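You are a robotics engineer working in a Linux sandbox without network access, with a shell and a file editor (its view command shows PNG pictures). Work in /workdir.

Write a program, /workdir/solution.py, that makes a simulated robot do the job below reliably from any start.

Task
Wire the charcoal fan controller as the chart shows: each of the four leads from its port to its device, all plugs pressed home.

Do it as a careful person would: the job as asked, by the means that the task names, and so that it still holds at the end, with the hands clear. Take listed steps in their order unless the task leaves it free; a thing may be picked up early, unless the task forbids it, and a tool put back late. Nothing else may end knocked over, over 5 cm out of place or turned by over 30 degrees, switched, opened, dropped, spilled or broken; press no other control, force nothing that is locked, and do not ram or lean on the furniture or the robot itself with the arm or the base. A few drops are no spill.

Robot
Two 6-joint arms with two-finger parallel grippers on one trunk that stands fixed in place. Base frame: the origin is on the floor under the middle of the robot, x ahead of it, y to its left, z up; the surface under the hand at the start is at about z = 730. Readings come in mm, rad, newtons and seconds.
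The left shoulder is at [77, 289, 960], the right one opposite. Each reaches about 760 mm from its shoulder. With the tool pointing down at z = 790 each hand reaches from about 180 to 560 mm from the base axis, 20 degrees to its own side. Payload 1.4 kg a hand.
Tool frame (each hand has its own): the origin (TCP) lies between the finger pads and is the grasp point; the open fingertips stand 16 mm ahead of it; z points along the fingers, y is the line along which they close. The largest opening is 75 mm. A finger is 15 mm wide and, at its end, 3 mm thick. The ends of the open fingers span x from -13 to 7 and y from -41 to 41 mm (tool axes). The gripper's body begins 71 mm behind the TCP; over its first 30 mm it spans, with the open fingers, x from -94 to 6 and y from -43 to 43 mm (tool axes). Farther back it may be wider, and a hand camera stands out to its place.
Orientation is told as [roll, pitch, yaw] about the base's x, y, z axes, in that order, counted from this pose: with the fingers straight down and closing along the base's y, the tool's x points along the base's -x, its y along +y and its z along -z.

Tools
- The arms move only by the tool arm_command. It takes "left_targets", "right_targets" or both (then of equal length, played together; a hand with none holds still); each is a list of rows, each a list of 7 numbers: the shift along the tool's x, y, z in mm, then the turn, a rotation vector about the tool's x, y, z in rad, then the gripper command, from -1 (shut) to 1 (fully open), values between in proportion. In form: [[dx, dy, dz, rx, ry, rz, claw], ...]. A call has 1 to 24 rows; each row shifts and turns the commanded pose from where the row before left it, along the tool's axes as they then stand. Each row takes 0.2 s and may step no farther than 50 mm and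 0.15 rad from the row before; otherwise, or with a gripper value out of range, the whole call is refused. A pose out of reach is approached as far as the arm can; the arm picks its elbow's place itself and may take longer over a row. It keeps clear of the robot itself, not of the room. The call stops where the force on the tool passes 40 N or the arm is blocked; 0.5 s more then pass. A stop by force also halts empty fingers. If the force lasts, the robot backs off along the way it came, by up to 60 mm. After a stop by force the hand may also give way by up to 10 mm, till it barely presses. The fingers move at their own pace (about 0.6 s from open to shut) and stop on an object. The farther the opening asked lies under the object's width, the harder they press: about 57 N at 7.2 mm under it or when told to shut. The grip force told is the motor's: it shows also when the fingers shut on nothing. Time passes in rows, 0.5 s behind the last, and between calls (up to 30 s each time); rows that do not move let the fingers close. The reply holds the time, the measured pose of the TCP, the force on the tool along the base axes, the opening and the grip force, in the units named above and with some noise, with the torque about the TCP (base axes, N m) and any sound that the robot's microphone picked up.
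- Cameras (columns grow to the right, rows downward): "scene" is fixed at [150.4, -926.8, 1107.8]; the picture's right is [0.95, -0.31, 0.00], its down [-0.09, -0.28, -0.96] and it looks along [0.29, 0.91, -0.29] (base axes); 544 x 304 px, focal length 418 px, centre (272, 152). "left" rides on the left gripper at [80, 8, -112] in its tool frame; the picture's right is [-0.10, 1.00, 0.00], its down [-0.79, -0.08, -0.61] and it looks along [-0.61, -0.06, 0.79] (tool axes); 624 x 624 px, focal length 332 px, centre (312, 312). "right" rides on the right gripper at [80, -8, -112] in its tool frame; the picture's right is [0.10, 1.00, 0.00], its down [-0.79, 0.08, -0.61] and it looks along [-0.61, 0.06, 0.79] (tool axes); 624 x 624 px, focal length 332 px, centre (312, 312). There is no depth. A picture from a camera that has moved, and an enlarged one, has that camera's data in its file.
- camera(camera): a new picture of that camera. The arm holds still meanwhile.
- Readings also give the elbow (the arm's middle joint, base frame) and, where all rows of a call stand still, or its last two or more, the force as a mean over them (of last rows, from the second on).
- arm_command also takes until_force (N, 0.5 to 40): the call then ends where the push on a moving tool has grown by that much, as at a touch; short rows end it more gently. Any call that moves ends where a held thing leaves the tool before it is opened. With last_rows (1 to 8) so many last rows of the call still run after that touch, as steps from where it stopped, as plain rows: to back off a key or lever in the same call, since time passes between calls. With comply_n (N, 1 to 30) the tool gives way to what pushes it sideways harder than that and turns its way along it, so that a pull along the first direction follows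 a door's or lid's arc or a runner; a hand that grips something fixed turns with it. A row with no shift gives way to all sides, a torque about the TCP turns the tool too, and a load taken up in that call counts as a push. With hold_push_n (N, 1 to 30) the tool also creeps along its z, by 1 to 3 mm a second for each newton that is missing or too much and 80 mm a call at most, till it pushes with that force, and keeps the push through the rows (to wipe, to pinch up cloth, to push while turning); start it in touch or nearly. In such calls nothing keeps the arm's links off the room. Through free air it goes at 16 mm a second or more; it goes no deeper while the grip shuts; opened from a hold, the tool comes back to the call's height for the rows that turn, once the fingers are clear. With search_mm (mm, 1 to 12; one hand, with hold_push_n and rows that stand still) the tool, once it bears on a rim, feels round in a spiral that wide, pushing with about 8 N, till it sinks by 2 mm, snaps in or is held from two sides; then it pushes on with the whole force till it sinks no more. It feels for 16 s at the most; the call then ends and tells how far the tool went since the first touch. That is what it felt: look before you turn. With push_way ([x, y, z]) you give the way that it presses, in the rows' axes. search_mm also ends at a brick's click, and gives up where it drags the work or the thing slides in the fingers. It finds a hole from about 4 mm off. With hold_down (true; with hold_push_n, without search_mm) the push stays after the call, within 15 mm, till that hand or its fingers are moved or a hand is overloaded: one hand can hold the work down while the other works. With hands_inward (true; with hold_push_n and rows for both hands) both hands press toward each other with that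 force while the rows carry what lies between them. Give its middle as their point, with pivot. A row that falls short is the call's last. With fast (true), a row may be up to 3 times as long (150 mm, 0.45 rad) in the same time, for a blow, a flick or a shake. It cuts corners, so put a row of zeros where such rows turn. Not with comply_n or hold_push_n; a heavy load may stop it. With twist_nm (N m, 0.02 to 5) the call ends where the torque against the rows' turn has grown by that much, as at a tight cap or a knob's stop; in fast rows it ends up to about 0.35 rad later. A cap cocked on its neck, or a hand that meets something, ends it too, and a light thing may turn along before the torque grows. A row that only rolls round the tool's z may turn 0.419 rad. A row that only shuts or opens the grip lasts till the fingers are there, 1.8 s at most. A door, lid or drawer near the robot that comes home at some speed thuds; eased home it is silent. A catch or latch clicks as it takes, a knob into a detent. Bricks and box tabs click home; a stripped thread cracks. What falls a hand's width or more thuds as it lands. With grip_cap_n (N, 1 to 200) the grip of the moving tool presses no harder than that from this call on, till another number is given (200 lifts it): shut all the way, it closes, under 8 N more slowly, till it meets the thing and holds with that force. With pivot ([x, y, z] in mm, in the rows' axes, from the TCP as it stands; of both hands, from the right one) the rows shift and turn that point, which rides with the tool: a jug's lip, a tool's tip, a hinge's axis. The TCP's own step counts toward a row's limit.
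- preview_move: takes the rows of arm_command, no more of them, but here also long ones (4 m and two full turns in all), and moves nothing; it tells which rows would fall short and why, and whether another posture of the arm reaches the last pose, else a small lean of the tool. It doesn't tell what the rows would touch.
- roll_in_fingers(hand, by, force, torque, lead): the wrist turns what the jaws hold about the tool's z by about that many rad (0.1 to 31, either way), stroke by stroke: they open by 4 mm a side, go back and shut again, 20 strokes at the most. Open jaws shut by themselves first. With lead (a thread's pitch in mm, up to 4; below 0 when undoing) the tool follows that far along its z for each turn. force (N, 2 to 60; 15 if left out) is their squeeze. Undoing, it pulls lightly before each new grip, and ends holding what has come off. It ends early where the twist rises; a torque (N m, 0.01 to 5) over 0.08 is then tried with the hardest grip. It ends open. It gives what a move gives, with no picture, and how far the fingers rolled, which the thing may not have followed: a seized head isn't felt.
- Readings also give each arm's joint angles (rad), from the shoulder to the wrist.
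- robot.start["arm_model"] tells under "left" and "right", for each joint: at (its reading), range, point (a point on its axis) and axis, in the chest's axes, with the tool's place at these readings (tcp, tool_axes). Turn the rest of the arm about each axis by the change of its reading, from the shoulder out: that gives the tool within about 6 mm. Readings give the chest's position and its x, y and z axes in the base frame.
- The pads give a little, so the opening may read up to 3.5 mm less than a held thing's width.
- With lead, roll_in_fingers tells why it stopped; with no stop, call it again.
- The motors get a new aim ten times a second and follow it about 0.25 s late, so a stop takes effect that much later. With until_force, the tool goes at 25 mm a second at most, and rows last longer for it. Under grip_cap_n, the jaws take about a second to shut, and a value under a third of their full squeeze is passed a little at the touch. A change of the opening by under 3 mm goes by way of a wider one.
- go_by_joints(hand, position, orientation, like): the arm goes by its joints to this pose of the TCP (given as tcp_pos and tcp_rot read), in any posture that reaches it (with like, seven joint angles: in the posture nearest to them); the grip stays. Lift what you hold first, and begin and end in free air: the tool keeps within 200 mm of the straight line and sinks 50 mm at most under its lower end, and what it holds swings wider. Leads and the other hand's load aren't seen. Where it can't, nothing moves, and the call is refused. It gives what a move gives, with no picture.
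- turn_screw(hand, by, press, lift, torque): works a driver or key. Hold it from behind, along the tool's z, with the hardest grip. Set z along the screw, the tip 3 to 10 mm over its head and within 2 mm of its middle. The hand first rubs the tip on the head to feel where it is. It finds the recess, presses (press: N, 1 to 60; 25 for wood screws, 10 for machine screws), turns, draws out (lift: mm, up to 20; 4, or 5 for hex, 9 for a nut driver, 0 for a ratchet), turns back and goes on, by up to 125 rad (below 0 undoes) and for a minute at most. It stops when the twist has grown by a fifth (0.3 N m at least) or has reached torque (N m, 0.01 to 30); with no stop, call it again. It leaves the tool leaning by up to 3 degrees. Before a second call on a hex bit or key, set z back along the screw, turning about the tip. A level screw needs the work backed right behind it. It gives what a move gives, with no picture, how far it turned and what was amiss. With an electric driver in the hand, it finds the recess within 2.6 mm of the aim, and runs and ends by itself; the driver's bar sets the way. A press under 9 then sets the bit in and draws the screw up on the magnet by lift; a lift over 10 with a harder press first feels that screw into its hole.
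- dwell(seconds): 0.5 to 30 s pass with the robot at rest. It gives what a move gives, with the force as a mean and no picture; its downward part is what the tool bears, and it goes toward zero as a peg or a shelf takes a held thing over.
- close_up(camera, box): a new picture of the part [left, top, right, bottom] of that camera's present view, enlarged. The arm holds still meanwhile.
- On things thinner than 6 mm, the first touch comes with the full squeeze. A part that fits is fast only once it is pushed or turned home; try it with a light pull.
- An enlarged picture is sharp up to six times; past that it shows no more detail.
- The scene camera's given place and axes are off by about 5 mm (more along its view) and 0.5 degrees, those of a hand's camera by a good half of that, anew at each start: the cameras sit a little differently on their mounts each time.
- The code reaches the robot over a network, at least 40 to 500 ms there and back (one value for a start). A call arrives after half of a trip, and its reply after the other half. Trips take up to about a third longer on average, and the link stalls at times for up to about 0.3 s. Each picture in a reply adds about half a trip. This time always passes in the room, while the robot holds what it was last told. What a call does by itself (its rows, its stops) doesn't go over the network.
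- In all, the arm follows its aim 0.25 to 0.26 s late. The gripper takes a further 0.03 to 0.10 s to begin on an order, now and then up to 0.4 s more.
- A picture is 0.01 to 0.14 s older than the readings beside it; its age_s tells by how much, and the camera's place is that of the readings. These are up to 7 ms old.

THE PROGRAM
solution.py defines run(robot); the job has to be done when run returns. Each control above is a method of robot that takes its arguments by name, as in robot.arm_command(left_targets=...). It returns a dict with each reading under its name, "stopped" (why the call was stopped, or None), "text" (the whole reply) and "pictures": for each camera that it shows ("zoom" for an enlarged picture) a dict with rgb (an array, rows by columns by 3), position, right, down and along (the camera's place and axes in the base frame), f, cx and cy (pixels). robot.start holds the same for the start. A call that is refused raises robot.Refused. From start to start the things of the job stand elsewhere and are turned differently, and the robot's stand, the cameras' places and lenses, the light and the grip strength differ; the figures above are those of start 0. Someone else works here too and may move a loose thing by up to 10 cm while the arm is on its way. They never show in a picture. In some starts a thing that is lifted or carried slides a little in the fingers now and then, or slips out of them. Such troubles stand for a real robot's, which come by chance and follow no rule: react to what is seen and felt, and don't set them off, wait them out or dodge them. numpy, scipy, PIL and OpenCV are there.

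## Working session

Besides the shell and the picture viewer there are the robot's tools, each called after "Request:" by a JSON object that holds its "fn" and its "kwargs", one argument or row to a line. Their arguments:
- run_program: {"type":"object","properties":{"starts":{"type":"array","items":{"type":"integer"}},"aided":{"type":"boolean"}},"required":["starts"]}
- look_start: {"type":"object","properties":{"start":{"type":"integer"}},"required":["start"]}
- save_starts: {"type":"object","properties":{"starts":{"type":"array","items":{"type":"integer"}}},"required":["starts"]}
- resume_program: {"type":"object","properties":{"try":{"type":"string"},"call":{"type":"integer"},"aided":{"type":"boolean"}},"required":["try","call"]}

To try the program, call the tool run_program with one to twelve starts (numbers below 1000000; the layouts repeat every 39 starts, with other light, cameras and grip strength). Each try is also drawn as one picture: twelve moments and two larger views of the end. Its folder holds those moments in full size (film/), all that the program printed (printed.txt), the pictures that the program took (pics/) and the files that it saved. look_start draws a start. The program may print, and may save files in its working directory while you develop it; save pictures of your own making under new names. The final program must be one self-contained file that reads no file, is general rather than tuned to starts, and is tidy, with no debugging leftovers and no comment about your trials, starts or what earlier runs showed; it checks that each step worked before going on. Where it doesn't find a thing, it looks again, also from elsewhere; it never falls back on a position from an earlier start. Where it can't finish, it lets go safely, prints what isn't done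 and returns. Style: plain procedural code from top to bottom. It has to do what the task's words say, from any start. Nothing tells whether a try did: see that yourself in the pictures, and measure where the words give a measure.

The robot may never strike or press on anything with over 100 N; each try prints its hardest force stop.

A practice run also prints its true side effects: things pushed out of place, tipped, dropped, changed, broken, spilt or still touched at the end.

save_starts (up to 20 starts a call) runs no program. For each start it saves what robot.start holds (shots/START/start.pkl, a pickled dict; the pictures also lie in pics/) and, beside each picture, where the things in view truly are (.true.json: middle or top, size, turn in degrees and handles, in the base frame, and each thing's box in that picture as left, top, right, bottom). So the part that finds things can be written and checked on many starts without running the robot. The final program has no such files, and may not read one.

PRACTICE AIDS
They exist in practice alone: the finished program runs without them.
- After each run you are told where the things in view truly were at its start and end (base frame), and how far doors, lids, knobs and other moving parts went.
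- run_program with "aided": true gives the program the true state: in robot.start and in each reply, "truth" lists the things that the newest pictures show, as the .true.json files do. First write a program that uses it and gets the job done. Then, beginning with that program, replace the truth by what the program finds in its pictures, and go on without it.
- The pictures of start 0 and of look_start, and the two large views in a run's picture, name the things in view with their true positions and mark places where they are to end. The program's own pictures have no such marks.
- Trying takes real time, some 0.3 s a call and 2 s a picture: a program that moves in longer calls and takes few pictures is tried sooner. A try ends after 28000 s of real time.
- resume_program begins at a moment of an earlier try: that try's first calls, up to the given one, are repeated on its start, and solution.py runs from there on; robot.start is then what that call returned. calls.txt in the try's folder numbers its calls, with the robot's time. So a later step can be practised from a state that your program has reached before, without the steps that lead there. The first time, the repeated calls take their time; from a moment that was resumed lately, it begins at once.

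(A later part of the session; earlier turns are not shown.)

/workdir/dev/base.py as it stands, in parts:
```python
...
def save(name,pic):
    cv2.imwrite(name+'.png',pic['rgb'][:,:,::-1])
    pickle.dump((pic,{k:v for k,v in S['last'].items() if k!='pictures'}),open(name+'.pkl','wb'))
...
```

View /workdir/view/end_a.png

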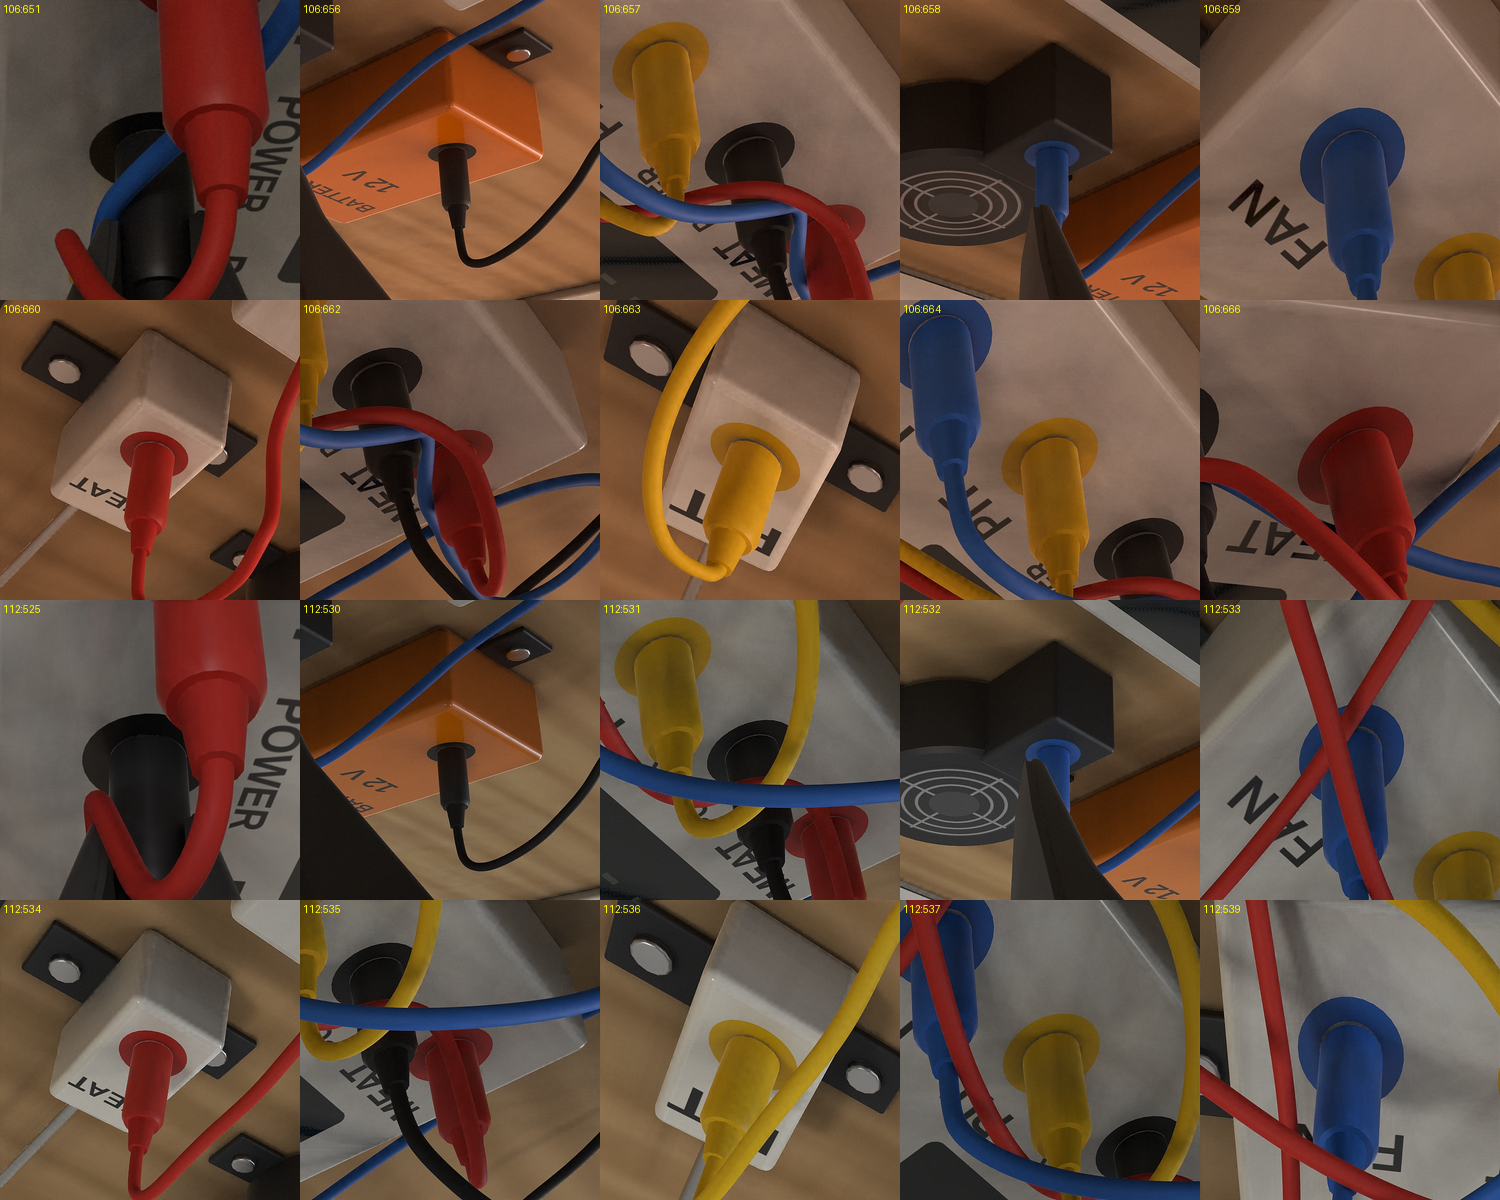

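View /workdir/view/end_b.png

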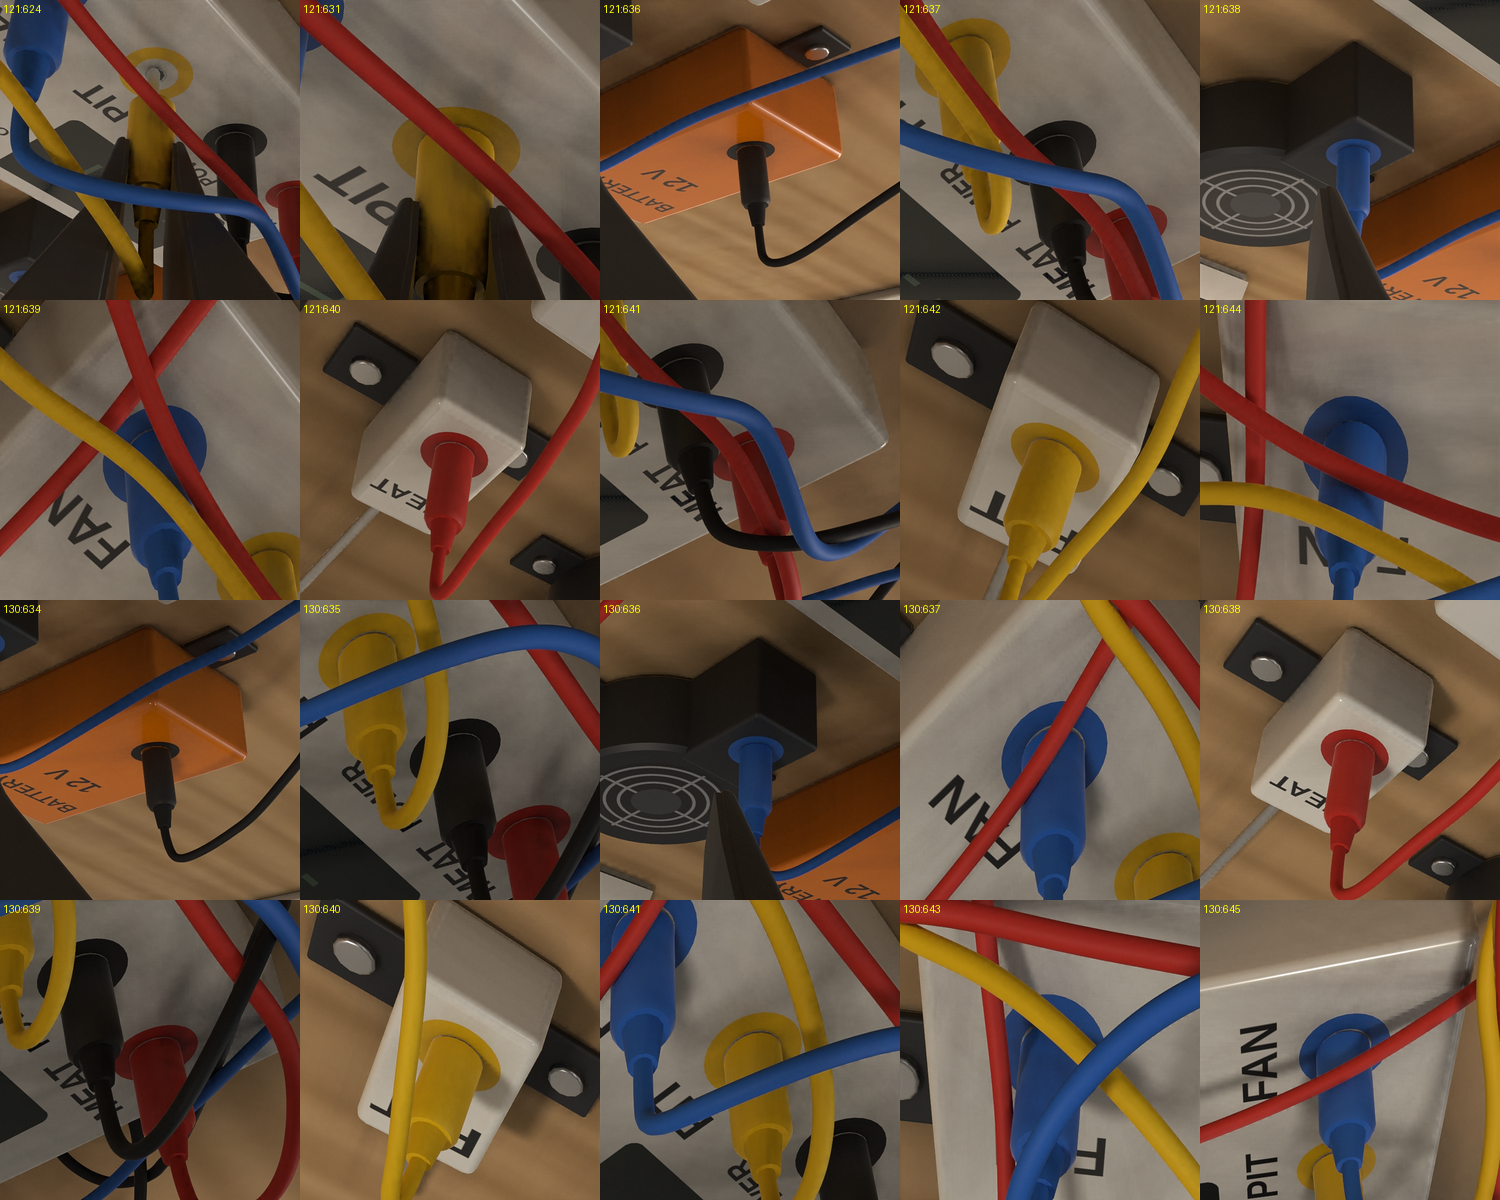

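Request:
{"fn": "run_program", "kwargs": {
  "starts": [195,197,198,200,201,203,204,206,207,209,210,212]
}}

```text
start 195: the program ran to its end; ended at 641 s after 509 calls; force stops 0; side effects: none; picture: runs/032_start195/film.png
truly, at the start (base frame, mm): red lead middle [381.0, -383.0, 732.0]; red plug middle [531.0, -392.0, 736.0], turned -103.0 degrees; red plug middle [520.0, -439.0, 736.0], turned -103.0 degrees; black lead middle [347.0, 397.0, 732.0]; black plug middle [498.0, 410.0, 736.0], turned -117.0 degrees; black plug middle [476.0, 367.0, 736.0], turned -117.0 degrees; yellow lead middle [408.0, -264.0, 732.0]; yellow plug middle [532.0, -176.0, 736.0], turned -82.0 degrees; yellow plug middle [538.0, -224.0, 736.0], turned -82.0 degrees; blue lead middle [380.0, 288.0, 732.0]; blue plug middle [524.0, 323.0, 736.0], turned -86.0 degrees; blue plug middle [527.0, 275.0, 736.0], turned -86.0 degrees
truly, at the end (base frame, mm): red lead middle [309.0, -96.0, 782.0]; red plug middle [430.0, -100.0, 771.0], turned -75.0 degrees; black lead middle [294.0, 100.0, 798.0]; black plug middle [285.0, -10.0, 780.0], turned -150.0 degrees; black plug middle [430.0, 140.0, 783.0], turned -106.0 degrees; yellow lead middle [307.0, -162.0, 770.0]; yellow plug middle [430.0, -190.0, 771.0], turned -105.0 degrees; yellow plug middle [285.0, -50.0, 778.0], turned -58.0 degrees; blue lead middle [301.0, 24.0, 792.0]; blue plug middle [285.0, -90.0, 780.0], turned -166.0 degrees; blue plug middle [430.0, 25.0, 779.0], turned -106.0 degrees; table caddy middle [392.0, 705.0, 761.0], turned -90.0 degrees
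All four leads are connected.

start 197: the program ran to its end; ended at 601 s after 442 calls; force stops 0; side effects: none; picture: runs/032_start197/film.png
truly, at the start (base frame, mm): red lead middle [311.0, -489.0, 732.0]; red plug middle [452.0, -438.0, 736.0], turned -79.0 degrees; red plug middle [461.0, -486.0, 736.0], turned -79.0 degrees; black lead middle [309.0, 280.0, 733.0]; black plug middle [437.0, 357.0, 736.0], turned -67.0 degrees; black plug middle [452.0, 311.0, 736.0], turned -69.0 degrees; yellow lead middle [382.0, -327.0, 732.0]; yellow plug middle [527.0, -276.0, 736.0], turned -90.0 degrees; yellow plug middle [527.0, -324.0, 736.0], turned -90.0 degrees; blue lead middle [413.0, 221.0, 732.0]; blue plug middle [558.0, 204.0, 736.0], turned -106.0 degrees; blue plug middle [547.0, 157.0, 736.0], turned -106.0 degrees; wiring chart middle [706.0, 17.0, 863.0], turned -91.0 degrees
truly, at the end (base frame, mm): red lead middle [298.0, -134.0, 788.0]; red plug middle [430.0, -150.0, 771.0], turned -74.0 degrees; red plug middle [285.0, -20.0, 777.0], turned -29.0 degrees; black lead middle [302.0, 58.0, 793.0]; black plug middle [285.0, -60.0, 779.0], turned -151.0 degrees; black plug middle [430.0, 90.0, 783.0], turned -106.0 degrees; yellow lead middle [304.0, -219.0, 777.0]; yellow plug middle [430.0, -240.0, 771.0], turned -105.0 degrees; yellow plug middle [285.0, -100.0, 777.0], turned -15.0 degrees; blue lead middle [300.0, -25.0, 794.0]; blue plug middle [285.0, -140.0, 779.0], turned -151.0 degrees; blue plug middle [430.0, -25.0, 779.0], turned -105.0 degrees; table caddy middle [392.0, 655.0, 761.0], turned -90.0 degrees
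All four leads are connected.

start 198: the program ran to its end; ended at 726 s after 479 calls; force stops 0; side effects: none; picture: runs/032_start198/film.png
truly, at the start (base frame, mm): red lead middle [524.0, -360.0, 734.0]; red plug middle [663.0, -308.0, 736.0], turned -79.0 degrees; red plug middle [672.0, -355.0, 736.0], turned -79.0 degrees; black lead middle [473.0, 407.0, 733.0]; black plug middle [618.0, 432.0, 736.0], turned -123.0 degrees; black plug middle [592.0, 391.0, 736.0], turned -123.0 degrees; yellow lead middle [331.0, -408.0, 732.0]; yellow plug middle [466.0, -344.0, 736.0], turned -74.0 degrees; yellow plug middle [480.0, -391.0, 736.0], turned -74.0 degrees; blue lead middle [347.0, 321.0, 732.0]; blue plug middle [485.0, 375.0, 736.0], turned -78.0 degrees; blue plug middle [495.0, 328.0, 736.0], turned -78.0 degrees
truly, at the end (base frame, mm): red lead middle [353.0, -29.0, 789.0]; red plug middle [480.0, -50.0, 771.0], turned -105.0 degrees; red plug middle [335.0, 80.0, 777.0], turned -59.0 degrees; black lead middle [347.0, 121.0, 796.0]; black plug middle [335.0, 40.0, 779.0], turned -166.0 degrees; black plug middle [480.0, 190.0, 783.0], turned -107.0 degrees; yellow lead middle [339.0, -87.0, 791.0]; yellow plug middle [480.0, -140.0, 771.0], turned -104.0 degrees; yellow plug middle [335.0, 0.0, 777.0], turned -104.0 degrees; blue lead middle [357.0, 74.0, 788.0]; blue plug middle [335.0, -40.0, 779.0], turned -136.0 degrees; blue plug middle [480.0, 75.0, 779.0], turned -106.0 degrees
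All four leads are connected.

start 200: the program ran to its end; ended at 761 s after 535 calls; force stops 0; side effects: none; picture: runs/032_start200/film.png
truly, at the start (base frame, mm): red lead middle [448.0, -273.0, 734.0]; red plug middle [595.0, -325.0, 736.0], turned -117.0 degrees; red plug middle [559.0, -361.0, 736.0], turned -106.0 degrees; black lead middle [578.0, 425.0, 732.0]; black plug middle [716.0, 370.0, 736.0], turned -121.0 degrees; black plug middle [691.0, 329.0, 736.0], turned -121.0 degrees; yellow lead middle [397.0, -249.0, 733.0]; yellow plug middle [537.0, -227.0, 736.0], turned -105.0 degrees; yellow plug middle [550.0, -276.0, 736.0], turned -92.0 degrees; blue lead middle [423.0, 330.0, 732.0]; blue plug middle [568.0, 304.0, 736.0], turned -109.0 degrees; caddy knob middle [332.0, 715.0, 758.0], turned -90.0 degrees; table caddy middle [442.0, 755.0, 761.0], turned -90.0 degrees
truly, at the end (base frame, mm): red lead middle [345.0, -38.0, 795.0]; red plug middle [480.0, -50.0, 771.0], turned -75.0 degrees; red plug middle [335.0, 80.0, 777.0], turned -134.0 degrees; black lead middle [352.0, 158.0, 791.0]; black plug middle [335.0, 40.0, 779.0], turned -136.0 degrees; black plug middle [480.0, 190.0, 783.0], turned -105.0 degrees; yellow lead middle [348.0, -111.0, 778.0]; yellow plug middle [480.0, -140.0, 771.0], turned -74.0 degrees; yellow plug middle [335.0, 0.0, 777.0], turned -89.0 degrees; blue lead middle [359.0, 76.0, 789.0]; blue plug middle [335.0, -40.0, 779.0], turned -165.0 degrees; blue plug middle [480.0, 75.0, 779.0], turned -76.0 degrees
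All four leads are connected.

start 201: the program ran to its end; ended at 761 s after 576 calls; force stops 0; side effects: none; picture: runs/032_start201/film.png
truly, at the start (base frame, mm): red lead middle [488.0, -363.0, 733.0]; red plug middle [635.0, -345.0, 736.0], turned -93.0 degrees; red plug middle [633.0, -393.0, 736.0], turned -93.0 degrees; black lead middle [528.0, 290.0, 732.0]; black plug middle [666.0, 236.0, 736.0], turned -121.0 degrees; black plug middle [641.0, 195.0, 736.0], turned -121.0 degrees; yellow lead middle [343.0, -382.0, 732.0]; yellow plug middle [488.0, -345.0, 736.0], turned -85.0 degrees; yellow plug middle [492.0, -392.0, 736.0], turned -85.0 degrees; blue lead middle [335.0, 241.0, 732.0]; blue plug middle [481.0, 264.0, 736.0], turned -90.0 degrees; blue plug middle [481.0, 216.0, 736.0], turned -90.0 degrees; caddy knob middle [282.0, 665.0, 758.0], turned -90.0 degrees; table caddy middle [392.0, 705.0, 761.0], turned -90.0 degrees; wiring chart middle [691.0, -73.0, 863.0], turned -91.0 degrees
truly, at the end (base frame, mm): red lead middle [313.0, -87.0, 781.0]; red plug middle [285.0, 30.0, 777.0], turned 121.0 degrees; red plug middle [430.0, -100.0, 771.0], turned -105.0 degrees; black lead middle [305.0, 110.0, 791.0]; black plug middle [285.0, -10.0, 779.0], turned -151.0 degrees; black plug middle [430.0, 140.0, 783.0], turned -106.0 degrees; yellow lead middle [305.0, -166.0, 775.0]; yellow plug middle [430.0, -190.0, 771.0], turned -104.0 degrees; yellow plug middle [285.0, -50.0, 777.0], turned -29.0 degrees; blue lead middle [303.0, 26.0, 794.0]; blue plug middle [285.0, -90.0, 779.0], turned -150.0 degrees; blue plug middle [430.0, 25.0, 779.0], turned -81.0 degrees; table caddy middle [392.0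, 705.0, 761.0], turned -90.0 degrees
All four leads are connected.

start 203: the program ran to its end; ended at 782 s after 565 calls; force stops 0; side effects: none; picture: runs/032_start203/film.png
truly, at the start (base frame, mm): red lead middle [455.0, -344.0, 732.0]; red plug middle [591.0, -281.0, 736.0], turned -74.0 degrees; red plug middle [604.0, -327.0, 736.0], turned -74.0 degrees; black lead middle [418.0, 502.0, 732.0]; black plug middle [566.0, 534.0, 736.0], turned -106.0 degrees; black plug middle [553.0, 488.0, 736.0], turned -106.0 degrees; yellow lead middle [517.0, -169.0, 732.0]; yellow plug middle [630.0, -71.0, 736.0], turned -60.0 degrees; yellow plug middle [654.0, -112.0, 736.0], turned -60.0 degrees; blue lead middle [535.0, 319.0, 732.0]; blue plug middle [665.0, 388.0, 736.0], turned -71.0 degrees; blue plug middle [681.0, 342.0, 736.0], turned -71.0 degrees; caddy knob middle [382.0, 765.0, 758.0], turned -90.0 degrees; table caddy middle [492.0, 805.0, 761.0], turned -90.0 degrees
truly, at the end (base frame, mm): red lead middle [386.0, 33.0, 800.0]; red plug middle [530.0, 0.0, 771.0], turned -75.0 degrees; red plug middle [385.0, 130.0, 777.0], turned -134.0 degrees; black lead middle [390.0, 143.0, 792.0]; black plug middle [385.0, 90.0, 779.0], turned -76.0 degrees; black plug middle [530.0, 240.0, 783.0], turned -106.0 degrees; yellow lead middle [390.0, -33.0, 788.0]; yellow plug middle [530.0, -90.0, 771.0], turned -46.0 degrees; yellow plug middle [385.0, 50.0, 777.0], turned -104.0 degrees; blue lead middle [379.0, 83.0, 790.0]; blue plug middle [530.0, 125.0, 779.0], turned -105.0 degrees; blue plug middle [385.0, 10.0, 779.0], turned 164.0 degrees
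All four leads are connected.

start 204: the program ran to its end; ended at 824 s after 587 calls; force stops 0; side effects: none; picture: runs/032_start204/film.png
truly, at the start (base frame, mm): red lead middle [545.0, -297.0, 732.0]; red plug middle [683.0, -238.0, 736.0], turned -76.0 degrees; red plug middle [695.0, -284.0, 736.0], turned -76.0 degrees; black lead middle [407.0, 463.0, 732.0]; black plug middle [559.0, 469.0, 736.0], turned -117.0 degrees; black plug middle [537.0, 426.0, 736.0], turned -117.0 degrees; yellow lead middle [403.0, -201.0, 733.0]; yellow plug middle [557.0, -192.0, 736.0], turned -119.0 degrees; yellow plug middle [534.0, -234.0, 736.0], turned -119.0 degrees; blue lead middle [375.0, 265.0, 732.0]; caddy knob middle [332.0, 715.0, 758.0], turned -90.0 degrees; table caddy middle [442.0, 755.0, 761.0], turned -90.0 degrees
truly, at the end (base frame, mm): red lead middle [346.0, -42.0, 798.0]; red plug middle [480.0, -50.0, 771.0], turned -74.0 degrees; red plug middle [335.0, 80.0, 777.0], turned -74.0 degrees; black lead middle [338.0, 128.0, 799.0]; black plug middle [335.0, 40.0, 779.0], turned -121.0 degrees; black plug middle [480.0, 190.0, 783.0], turned -76.0 degrees; yellow lead middle [351.0, -115.0, 778.0]; yellow plug middle [480.0, -140.0, 772.0], turned -76.0 degrees; yellow plug middle [335.0, 0.0, 778.0], turned -60.0 degrees; blue lead middle [348.0, 67.0, 795.0]; blue plug middle [480.0, 75.0, 779.0], turned -106.0 degrees; blue plug middle [335.0, -40.0, 779.0], turned 164.0 degrees; caddy knob middle [332.0, 715.0, 758.0], turned -90.0 degrees
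All four leads are connected.

start 206: the program ran to its end; ended at 680 s after 538 calls; force stops 0; side effects: none; picture: runs/032_start206/film.png
truly, at the start (base frame, mm): red lead middle [575.0, -381.0, 732.0]; red plug middle [715.0, -326.0, 736.0], turned -78.0 degrees; red plug middle [725.0, -373.0, 736.0], turned -78.0 degrees; black lead middle [460.0, 378.0, 732.0]; black plug middle [606.0, 351.0, 736.0], turned -110.0 degrees; black plug middle [590.0, 305.0, 736.0], turned -110.0 degrees; yellow lead middle [440.0, -274.0, 732.0]; blue lead middle [428.0, 245.0, 732.0]; blue plug middle [575.0, 262.0, 736.0], turned -93.0 degrees; blue plug middle [572.0, 214.0, 736.0], turned -93.0 degrees; caddy knob middle [332.0, 665.0, 758.0], turned -90.0 degrees; table caddy middle [442.0, 705.0, 761.0], turned -90.0 degrees
truly, at the end (base frame, mm): red lead middle [325.0, -71.0, 801.0]; red plug middle [480.0, -100.0, 771.0], turned 75.0 degrees; red plug middle [335.0, 30.0, 777.0], turned -59.0 degrees; black lead middle [351.0, 114.0, 802.0]; black plug middle [335.0, -10.0, 779.0], turned -60.0 degrees; black plug middle [480.0, 140.0, 783.0], turned -105.0 degrees; yellow lead middle [330.0, -143.0, 776.0]; yellow plug middle [480.0, -190.0, 771.0], turned 106.0 degrees; yellow plug middle [335.0, -50.0, 777.0], turned 76.0 degrees; blue lead middle [359.0, 25.0, 794.0]; blue plug middle [335.0, -90.0, 779.0], turned -135.0 degrees; blue plug middle [480.0, 25.0, 779.0], turned -76.0 degrees; table caddy middle [442.0, 705.0, 761.0], turned -90.0 degrees
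All four leads are connected.

start 207: the program ran to its end; ended at 803 s after 606 calls; force stops 0; side effects: none; picture: runs/032_start207/film.png
truly, at the start (base frame, mm): red lead middle [537.0, -315.0, 734.0]; red plug middle [677.0, -366.0, 736.0], turned -120.0 degrees; red plug middle [653.0, -407.0, 736.0], turned -120.0 degrees; black lead middle [636.0, 279.0, 732.0]; black plug middle [769.0, 290.0, 736.0], turned -72.0 degrees; black plug middle [783.0, 244.0, 736.0], turned -72.0 degrees; yellow lead middle [434.0, -393.0, 732.0]; yellow plug middle [547.0, -294.0, 736.0], turned -58.0 degrees; yellow plug middle [572.0, -335.0, 736.0], turned -58.0 degrees; blue lead middle [442.0, 223.0, 732.0]; blue plug middle [584.0, 262.0, 736.0], turned -84.0 degrees; caddy knob middle [382.0, 665.0, 758.0], turned -90.0 degrees; table caddy middle [492.0, 705.0, 761.0], turned -90.0 degrees
truly, at the end (base frame, mm): red lead middle [398.0, -86.0, 802.0]; red plug middle [530.0, -100.0, 771.0], turned -74.0 degrees; black lead middle [401.0, 91.0, 778.0]; black plug middle [530.0, 141.0, 784.0], turned 45.0 degrees; black plug middle [385.0, -10.0, 779.0], turned -105.0 degrees; yellow lead middle [394.0, -153.0, 774.0]; yellow plug middle [530.0, -190.0, 771.0], turned -104.0 degrees; yellow plug middle [385.0, -50.0, 777.0], turned -104.0 degrees; blue lead middle [401.0, 16.0, 793.0]; blue plug middle [530.0, 25.0, 779.0], turned 74.0 degrees; blue plug middle [385.0, -90.0, 779.0], turned -106.0 degrees; caddy knob middle [382.0, 665.0, 758.0], turned -90.0 degrees; table caddy middle [492.0, 705.0, 761.0], turned -90.0 degrees
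All four leads are connected.

start 209: the program ran to its end; ended at 843 s after 567 calls; force stops 0; side effects: none; picture: runs/032_start209/film.png
truly, at the start (base frame, mm): red lead middle [342.0, -357.0, 732.0]; red plug middle [488.0, -319.0, 736.0], turned -85.0 degrees; red plug middle [492.0, -367.0, 736.0], turned -85.0 degrees; black lead middle [309.0, 361.0, 733.0]; black plug middle [423.0, 455.0, 736.0], turned -61.0 degrees; black plug middle [441.0, 424.0, 736.0], turned -53.0 degrees; yellow lead middle [462.0, -177.0, 732.0]; yellow plug middle [574.0, -101.0, 736.0], turned -125.0 degrees; yellow plug middle [547.0, -140.0, 736.0], turned -125.0 degrees; blue lead middle [330.0, 303.0, 734.0]; blue plug middle [473.0, 334.0, 736.0], turned -65.0 degrees; blue plug middle [471.0, 273.0, 736.0], turned -91.0 degrees; wiring chart middle [719.0, 52.0, 863.0], turned -88.0 degrees
truly, at the end (base frame, mm): red lead middle [297.0, -39.0, 788.0]; red plug middle [430.0, -50.0, 771.0], turned -74.0 degrees; red plug middle [285.0, 80.0, 777.0], turned -30.0 degrees; black lead middle [304.0, 159.0, 792.0]; black plug middle [285.0, 40.0, 779.0], turned -166.0 degrees; black plug middle [430.0, 190.0, 783.0], turned -136.0 degrees; yellow lead middle [396.0, -110.0, 780.0]; yellow plug middle [430.0, -140.0, 771.0], turned -105.0 degrees; yellow plug middle [285.0, 0.0, 777.0], turned -1.0 degrees; blue lead middle [299.0, 73.0, 796.0]; blue plug middle [285.0, -40.0, 779.0], turned -150.0 degrees; blue plug middle [430.0, 75.0, 779.0], turned -105.0 degrees; caddy knob middle [282.0, 715.0, 758.0], turned -90.0 degrees; table caddy middle [392.0, 755.0, 761.0], turned -90.0 degrees
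All four leads are connected.

start 210: the program ran to its end; ended at 850 s after 525 calls; force stops 0; side effects: none; picture: runs/032_start210/film.png
truly, at the start (base frame, mm): red lead middle [455.0, -437.0, 733.0]; red plug middle [604.0, -419.0, 736.0], turned -92.0 degrees; red plug middle [602.0, -467.0, 736.0], turned -93.0 degrees; black lead middle [391.0, 271.0, 734.0]; black plug middle [535.0, 301.0, 736.0], turned -87.0 degrees; black plug middle [538.0, 253.0, 736.0], turned -88.0 degrees; yellow lead middle [417.0, -411.0, 733.0]; yellow plug middle [538.0, -336.0, 736.0], turned -74.0 degrees; yellow plug middle [572.0, -379.0, 736.0], turned -68.0 degrees; blue lead middle [416.0, 236.0, 733.0]; blue plug middle [563.0, 203.0, 736.0], turned -113.0 degrees; blue plug middle [537.0, 159.0, 736.0], turned -99.0 degrees; wiring chart middle [709.0, -94.0, 863.0], turned -88.0 degrees
truly, at the end (base frame, mm): red lead middle [295.0, -139.0, 790.0]; red plug middle [430.0, -150.0, 771.0], turned -74.0 degrees; red plug middle [285.0, -20.0, 777.0], turned -30.0 degrees; black lead middle [300.0, 75.0, 797.0]; black plug middle [285.0, -60.0, 779.0], turned -165.0 degrees; black plug middle [430.0, 90.0, 783.0], turned 104.0 degrees; yellow lead middle [304.0, -219.0, 775.0]; yellow plug middle [430.0, -240.0, 771.0], turned -75.0 degrees; yellow plug middle [285.0, -100.0, 777.0], turned -30.0 degrees; blue lead middle [309.0, -28.0, 790.0]; blue plug middle [285.0, -140.0, 779.0], turned -165.0 degrees; blue plug middle [430.0, -25.0, 779.0], turned -76.0 degrees; table caddy middle [392.0, 655.0, 761.0], turned -90.0 degrees
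All four leads are connected.

start 212: the program ran to its end; ended at 688 s after 533 calls; force stops 0; side effects: none; picture: runs/032_start212/film.png
truly, at the start (base frame, mm): red lead middle [598.0, -439.0, 732.0]; red plug middle [718.0, -349.0, 736.0], turned -62.0 degrees; red plug middle [741.0, -391.0, 736.0], turned -62.0 degrees; black lead middle [438.0, 235.0, 732.0]; black plug middle [553.0, 328.0, 736.0], turned -60.0 degrees; yellow lead middle [494.0, -314.0, 732.0]; yellow plug middle [639.0, -273.0, 736.0], turned -65.0 degrees; blue lead middle [508.0, 292.0, 736.0]; blue plug middle [652.0, 278.0, 736.0], turned -104.0 degrees; caddy knob middle [382.0, 665.0, 758.0], turned -90.0 degrees; table caddy middle [492.0, 705.0, 761.0], turned -90.0 degrees
truly, at the end (base frame, mm): red lead middle [391.0, -65.0, 797.0]; red plug middle [385.0, 30.0, 777.0], turned -14.0 degrees; red plug middle [530.0, -100.0, 771.0], turned -74.0 degrees; black lead middle [391.0, 73.0, 799.0]; black plug middle [385.0, -10.0, 779.0], turned -76.0 degrees; black plug middle [530.0, 140.0, 783.0], turned -76.0 degrees; yellow lead middle [382.0, -134.0, 787.0]; yellow plug middle [530.0, -190.0, 771.0], turned -75.0 degrees; yellow plug middle [385.0, -50.0, 777.0], turned -74.0 degrees; blue lead middle [393.0, 19.0, 809.0]; blue plug middle [385.0, -90.0, 779.0], turned -46.0 degrees; blue plug middle [530.0, 25.0, 780.0], turned -131.0 degrees; table caddy middle [492.0, 705.0, 761.0], turned -90.0 degrees
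All four leads are connected.
```

```bash
cd /workdir; cmp solution.py dev/final_031.py && echo same; for s in 195 197 198 200 201 203 204 206 207 209 210 212; do echo "== $s: $(cat runs/032_start$s/printed.txt | tr '\n' '|')"; done; head -3 runs/032_start195/calls.txt; python - <<'E'
from PIL import Image, ImageDraw
import glob, os
S=300
sheet=Image.new('RGB',(5*S,4*S))
for r,s in enumerate((195,207)):
    fs=sorted(glob.glob(f'runs/032_start{s}/pics/*_zoom.png'))[-10:]
    for k,f in enumerate(fs):
        im=Image.open(f).convert('RGB').resize((S,S),Image.LANCZOS)
        ImageDraw.Draw(im).text((3,3),f'{s}:{os.path.basename(f)[:3]}',fill=(255,255,0))
        sheet.paste(im,((k%5)*S,(2*r+k//5)*S))
sheet.save('view/end_c.png')
E
grep -h -o -i -E "stopped[^,]*|thud|left the tool" runs/03[12]_*/calls.txt | sort | uniq -c; grep -n -E "open\(|truth|pickle|import os|note\(" solution.py
```

```text
same
== 195: All four leads are connected.|
== 197: All four leads are connected.|
== 198: All four leads are connected.|
== 200: All four leads are connected.|
== 201: All four leads are connected.|
== 203: All four leads are connected.|
== 204: All four leads are connected.|
== 206: All four leads are connected.|
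== 207: All four leads are connected.|
== 209: All four leads are connected.|
== 210: All four leads are connected.|
== 212: All four leads are connected.|
1 3.2 s arm_command
2 5.6 s arm_command
3 8.4 s arm_command
```

View /workdir/view/end_c.png

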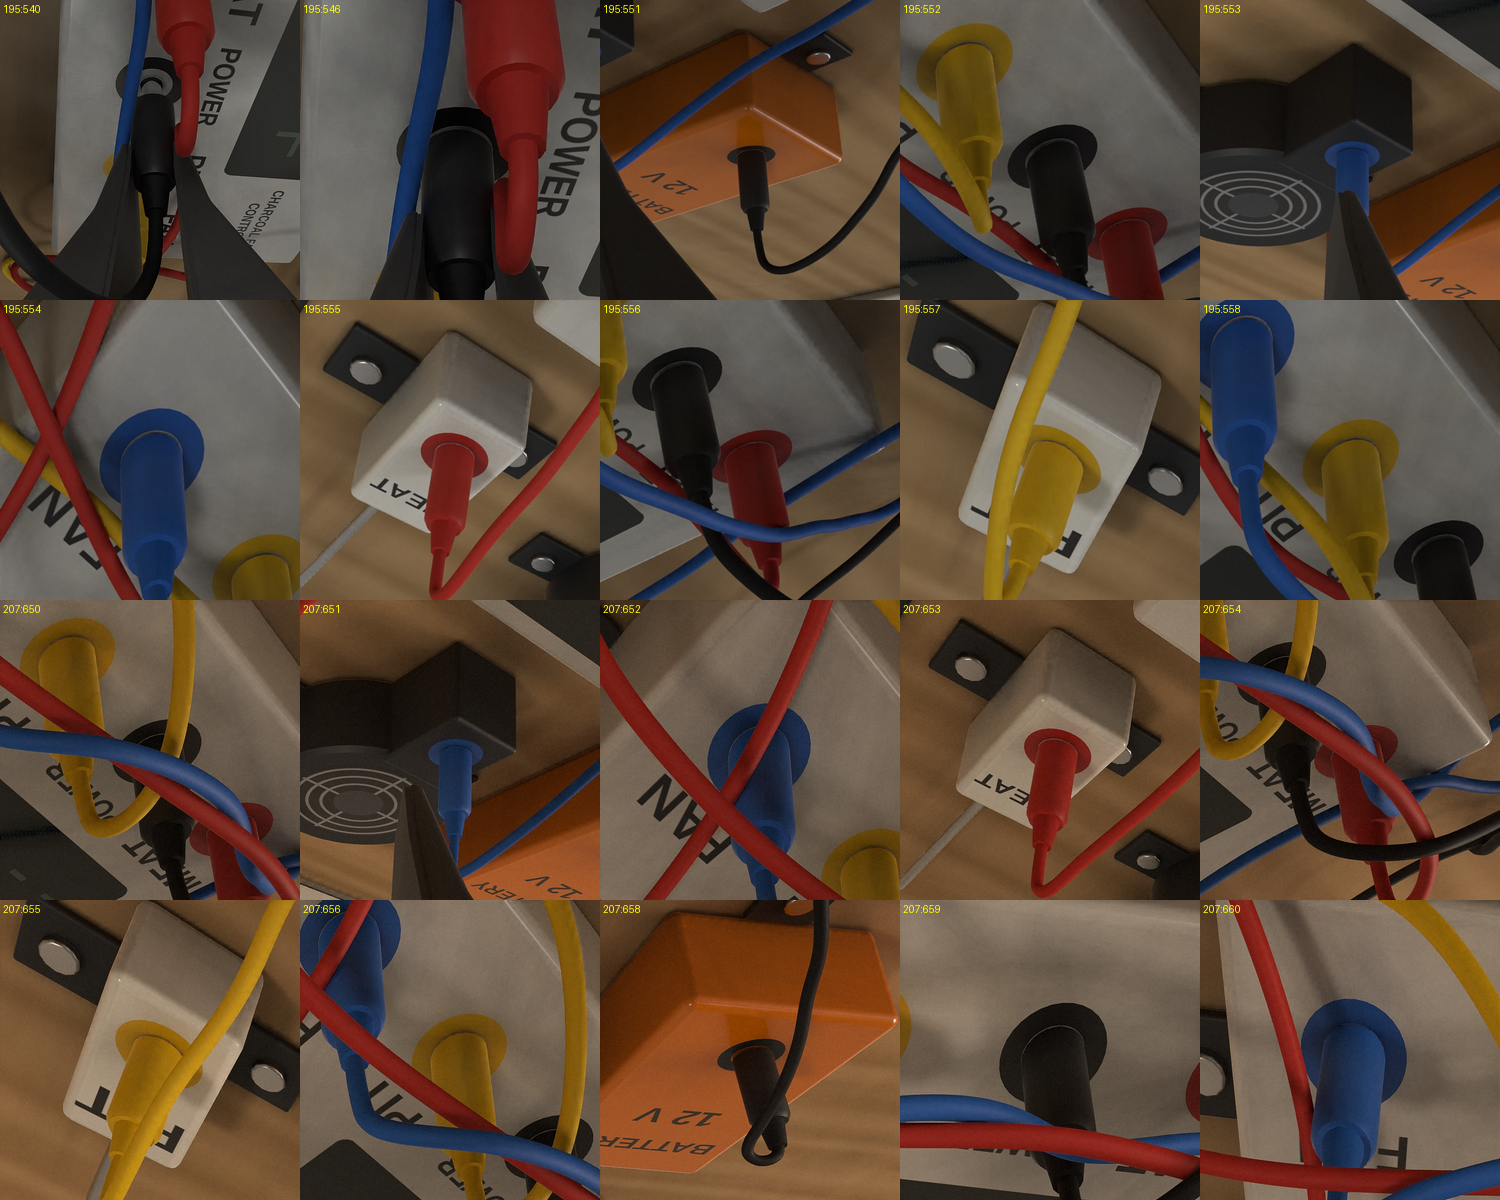

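```bash
cd /workdir; python - <<'E'
from PIL import Image, ImageEnhance
a=Image.open('runs/032_start207/pics/654_zoom.png').convert('RGB'); w=a.width
b=Image.open('runs/032_start207/pics/650_zoom.png').convert('RGB')
c=Image.open('runs/032_start195/pics/556_zoom.png').convert('RGB')
sheet=Image.new('RGB',(1500,500))
for k,(im,box) in enumerate(((a,(.3,.33,.75,.78)),(b,(.55,.55,1,1)),(c,(.3,.33,.75,.78)))):
    sheet.paste(ImageEnhance.Brightness(im.crop([int(v*im.width) for v in box]).resize((500,500),Image.LANCZOS)).enhance(1.7),(500*k,0))
sheet.save('view/end_d.png')
E
```

```text
(no output)
```

View /workdir/view/end_d.png

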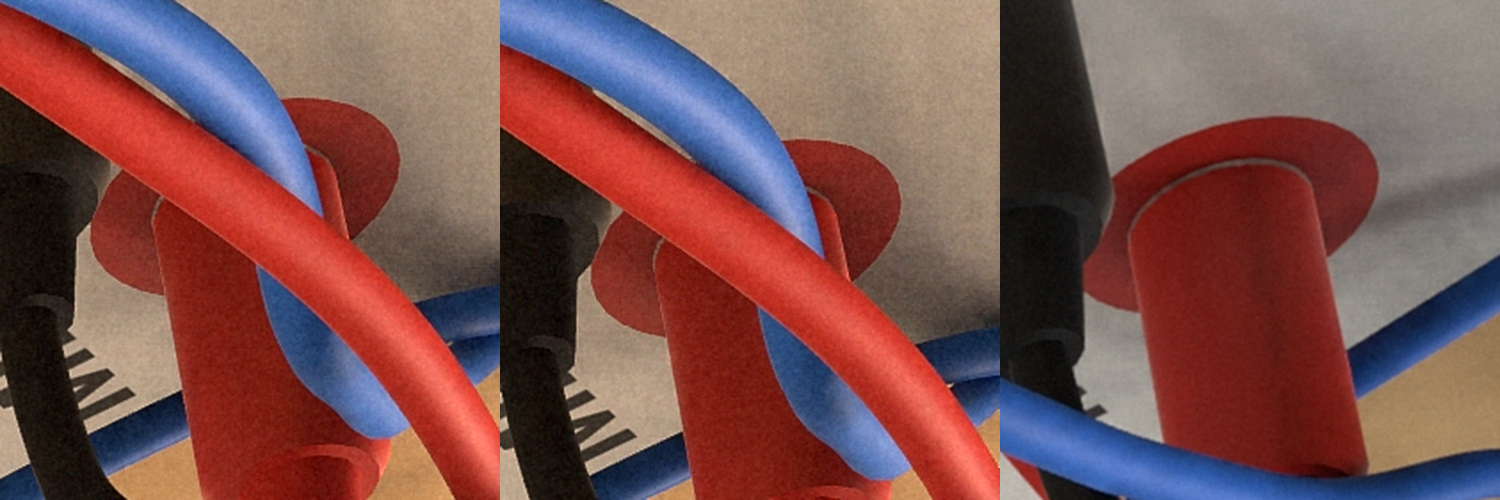

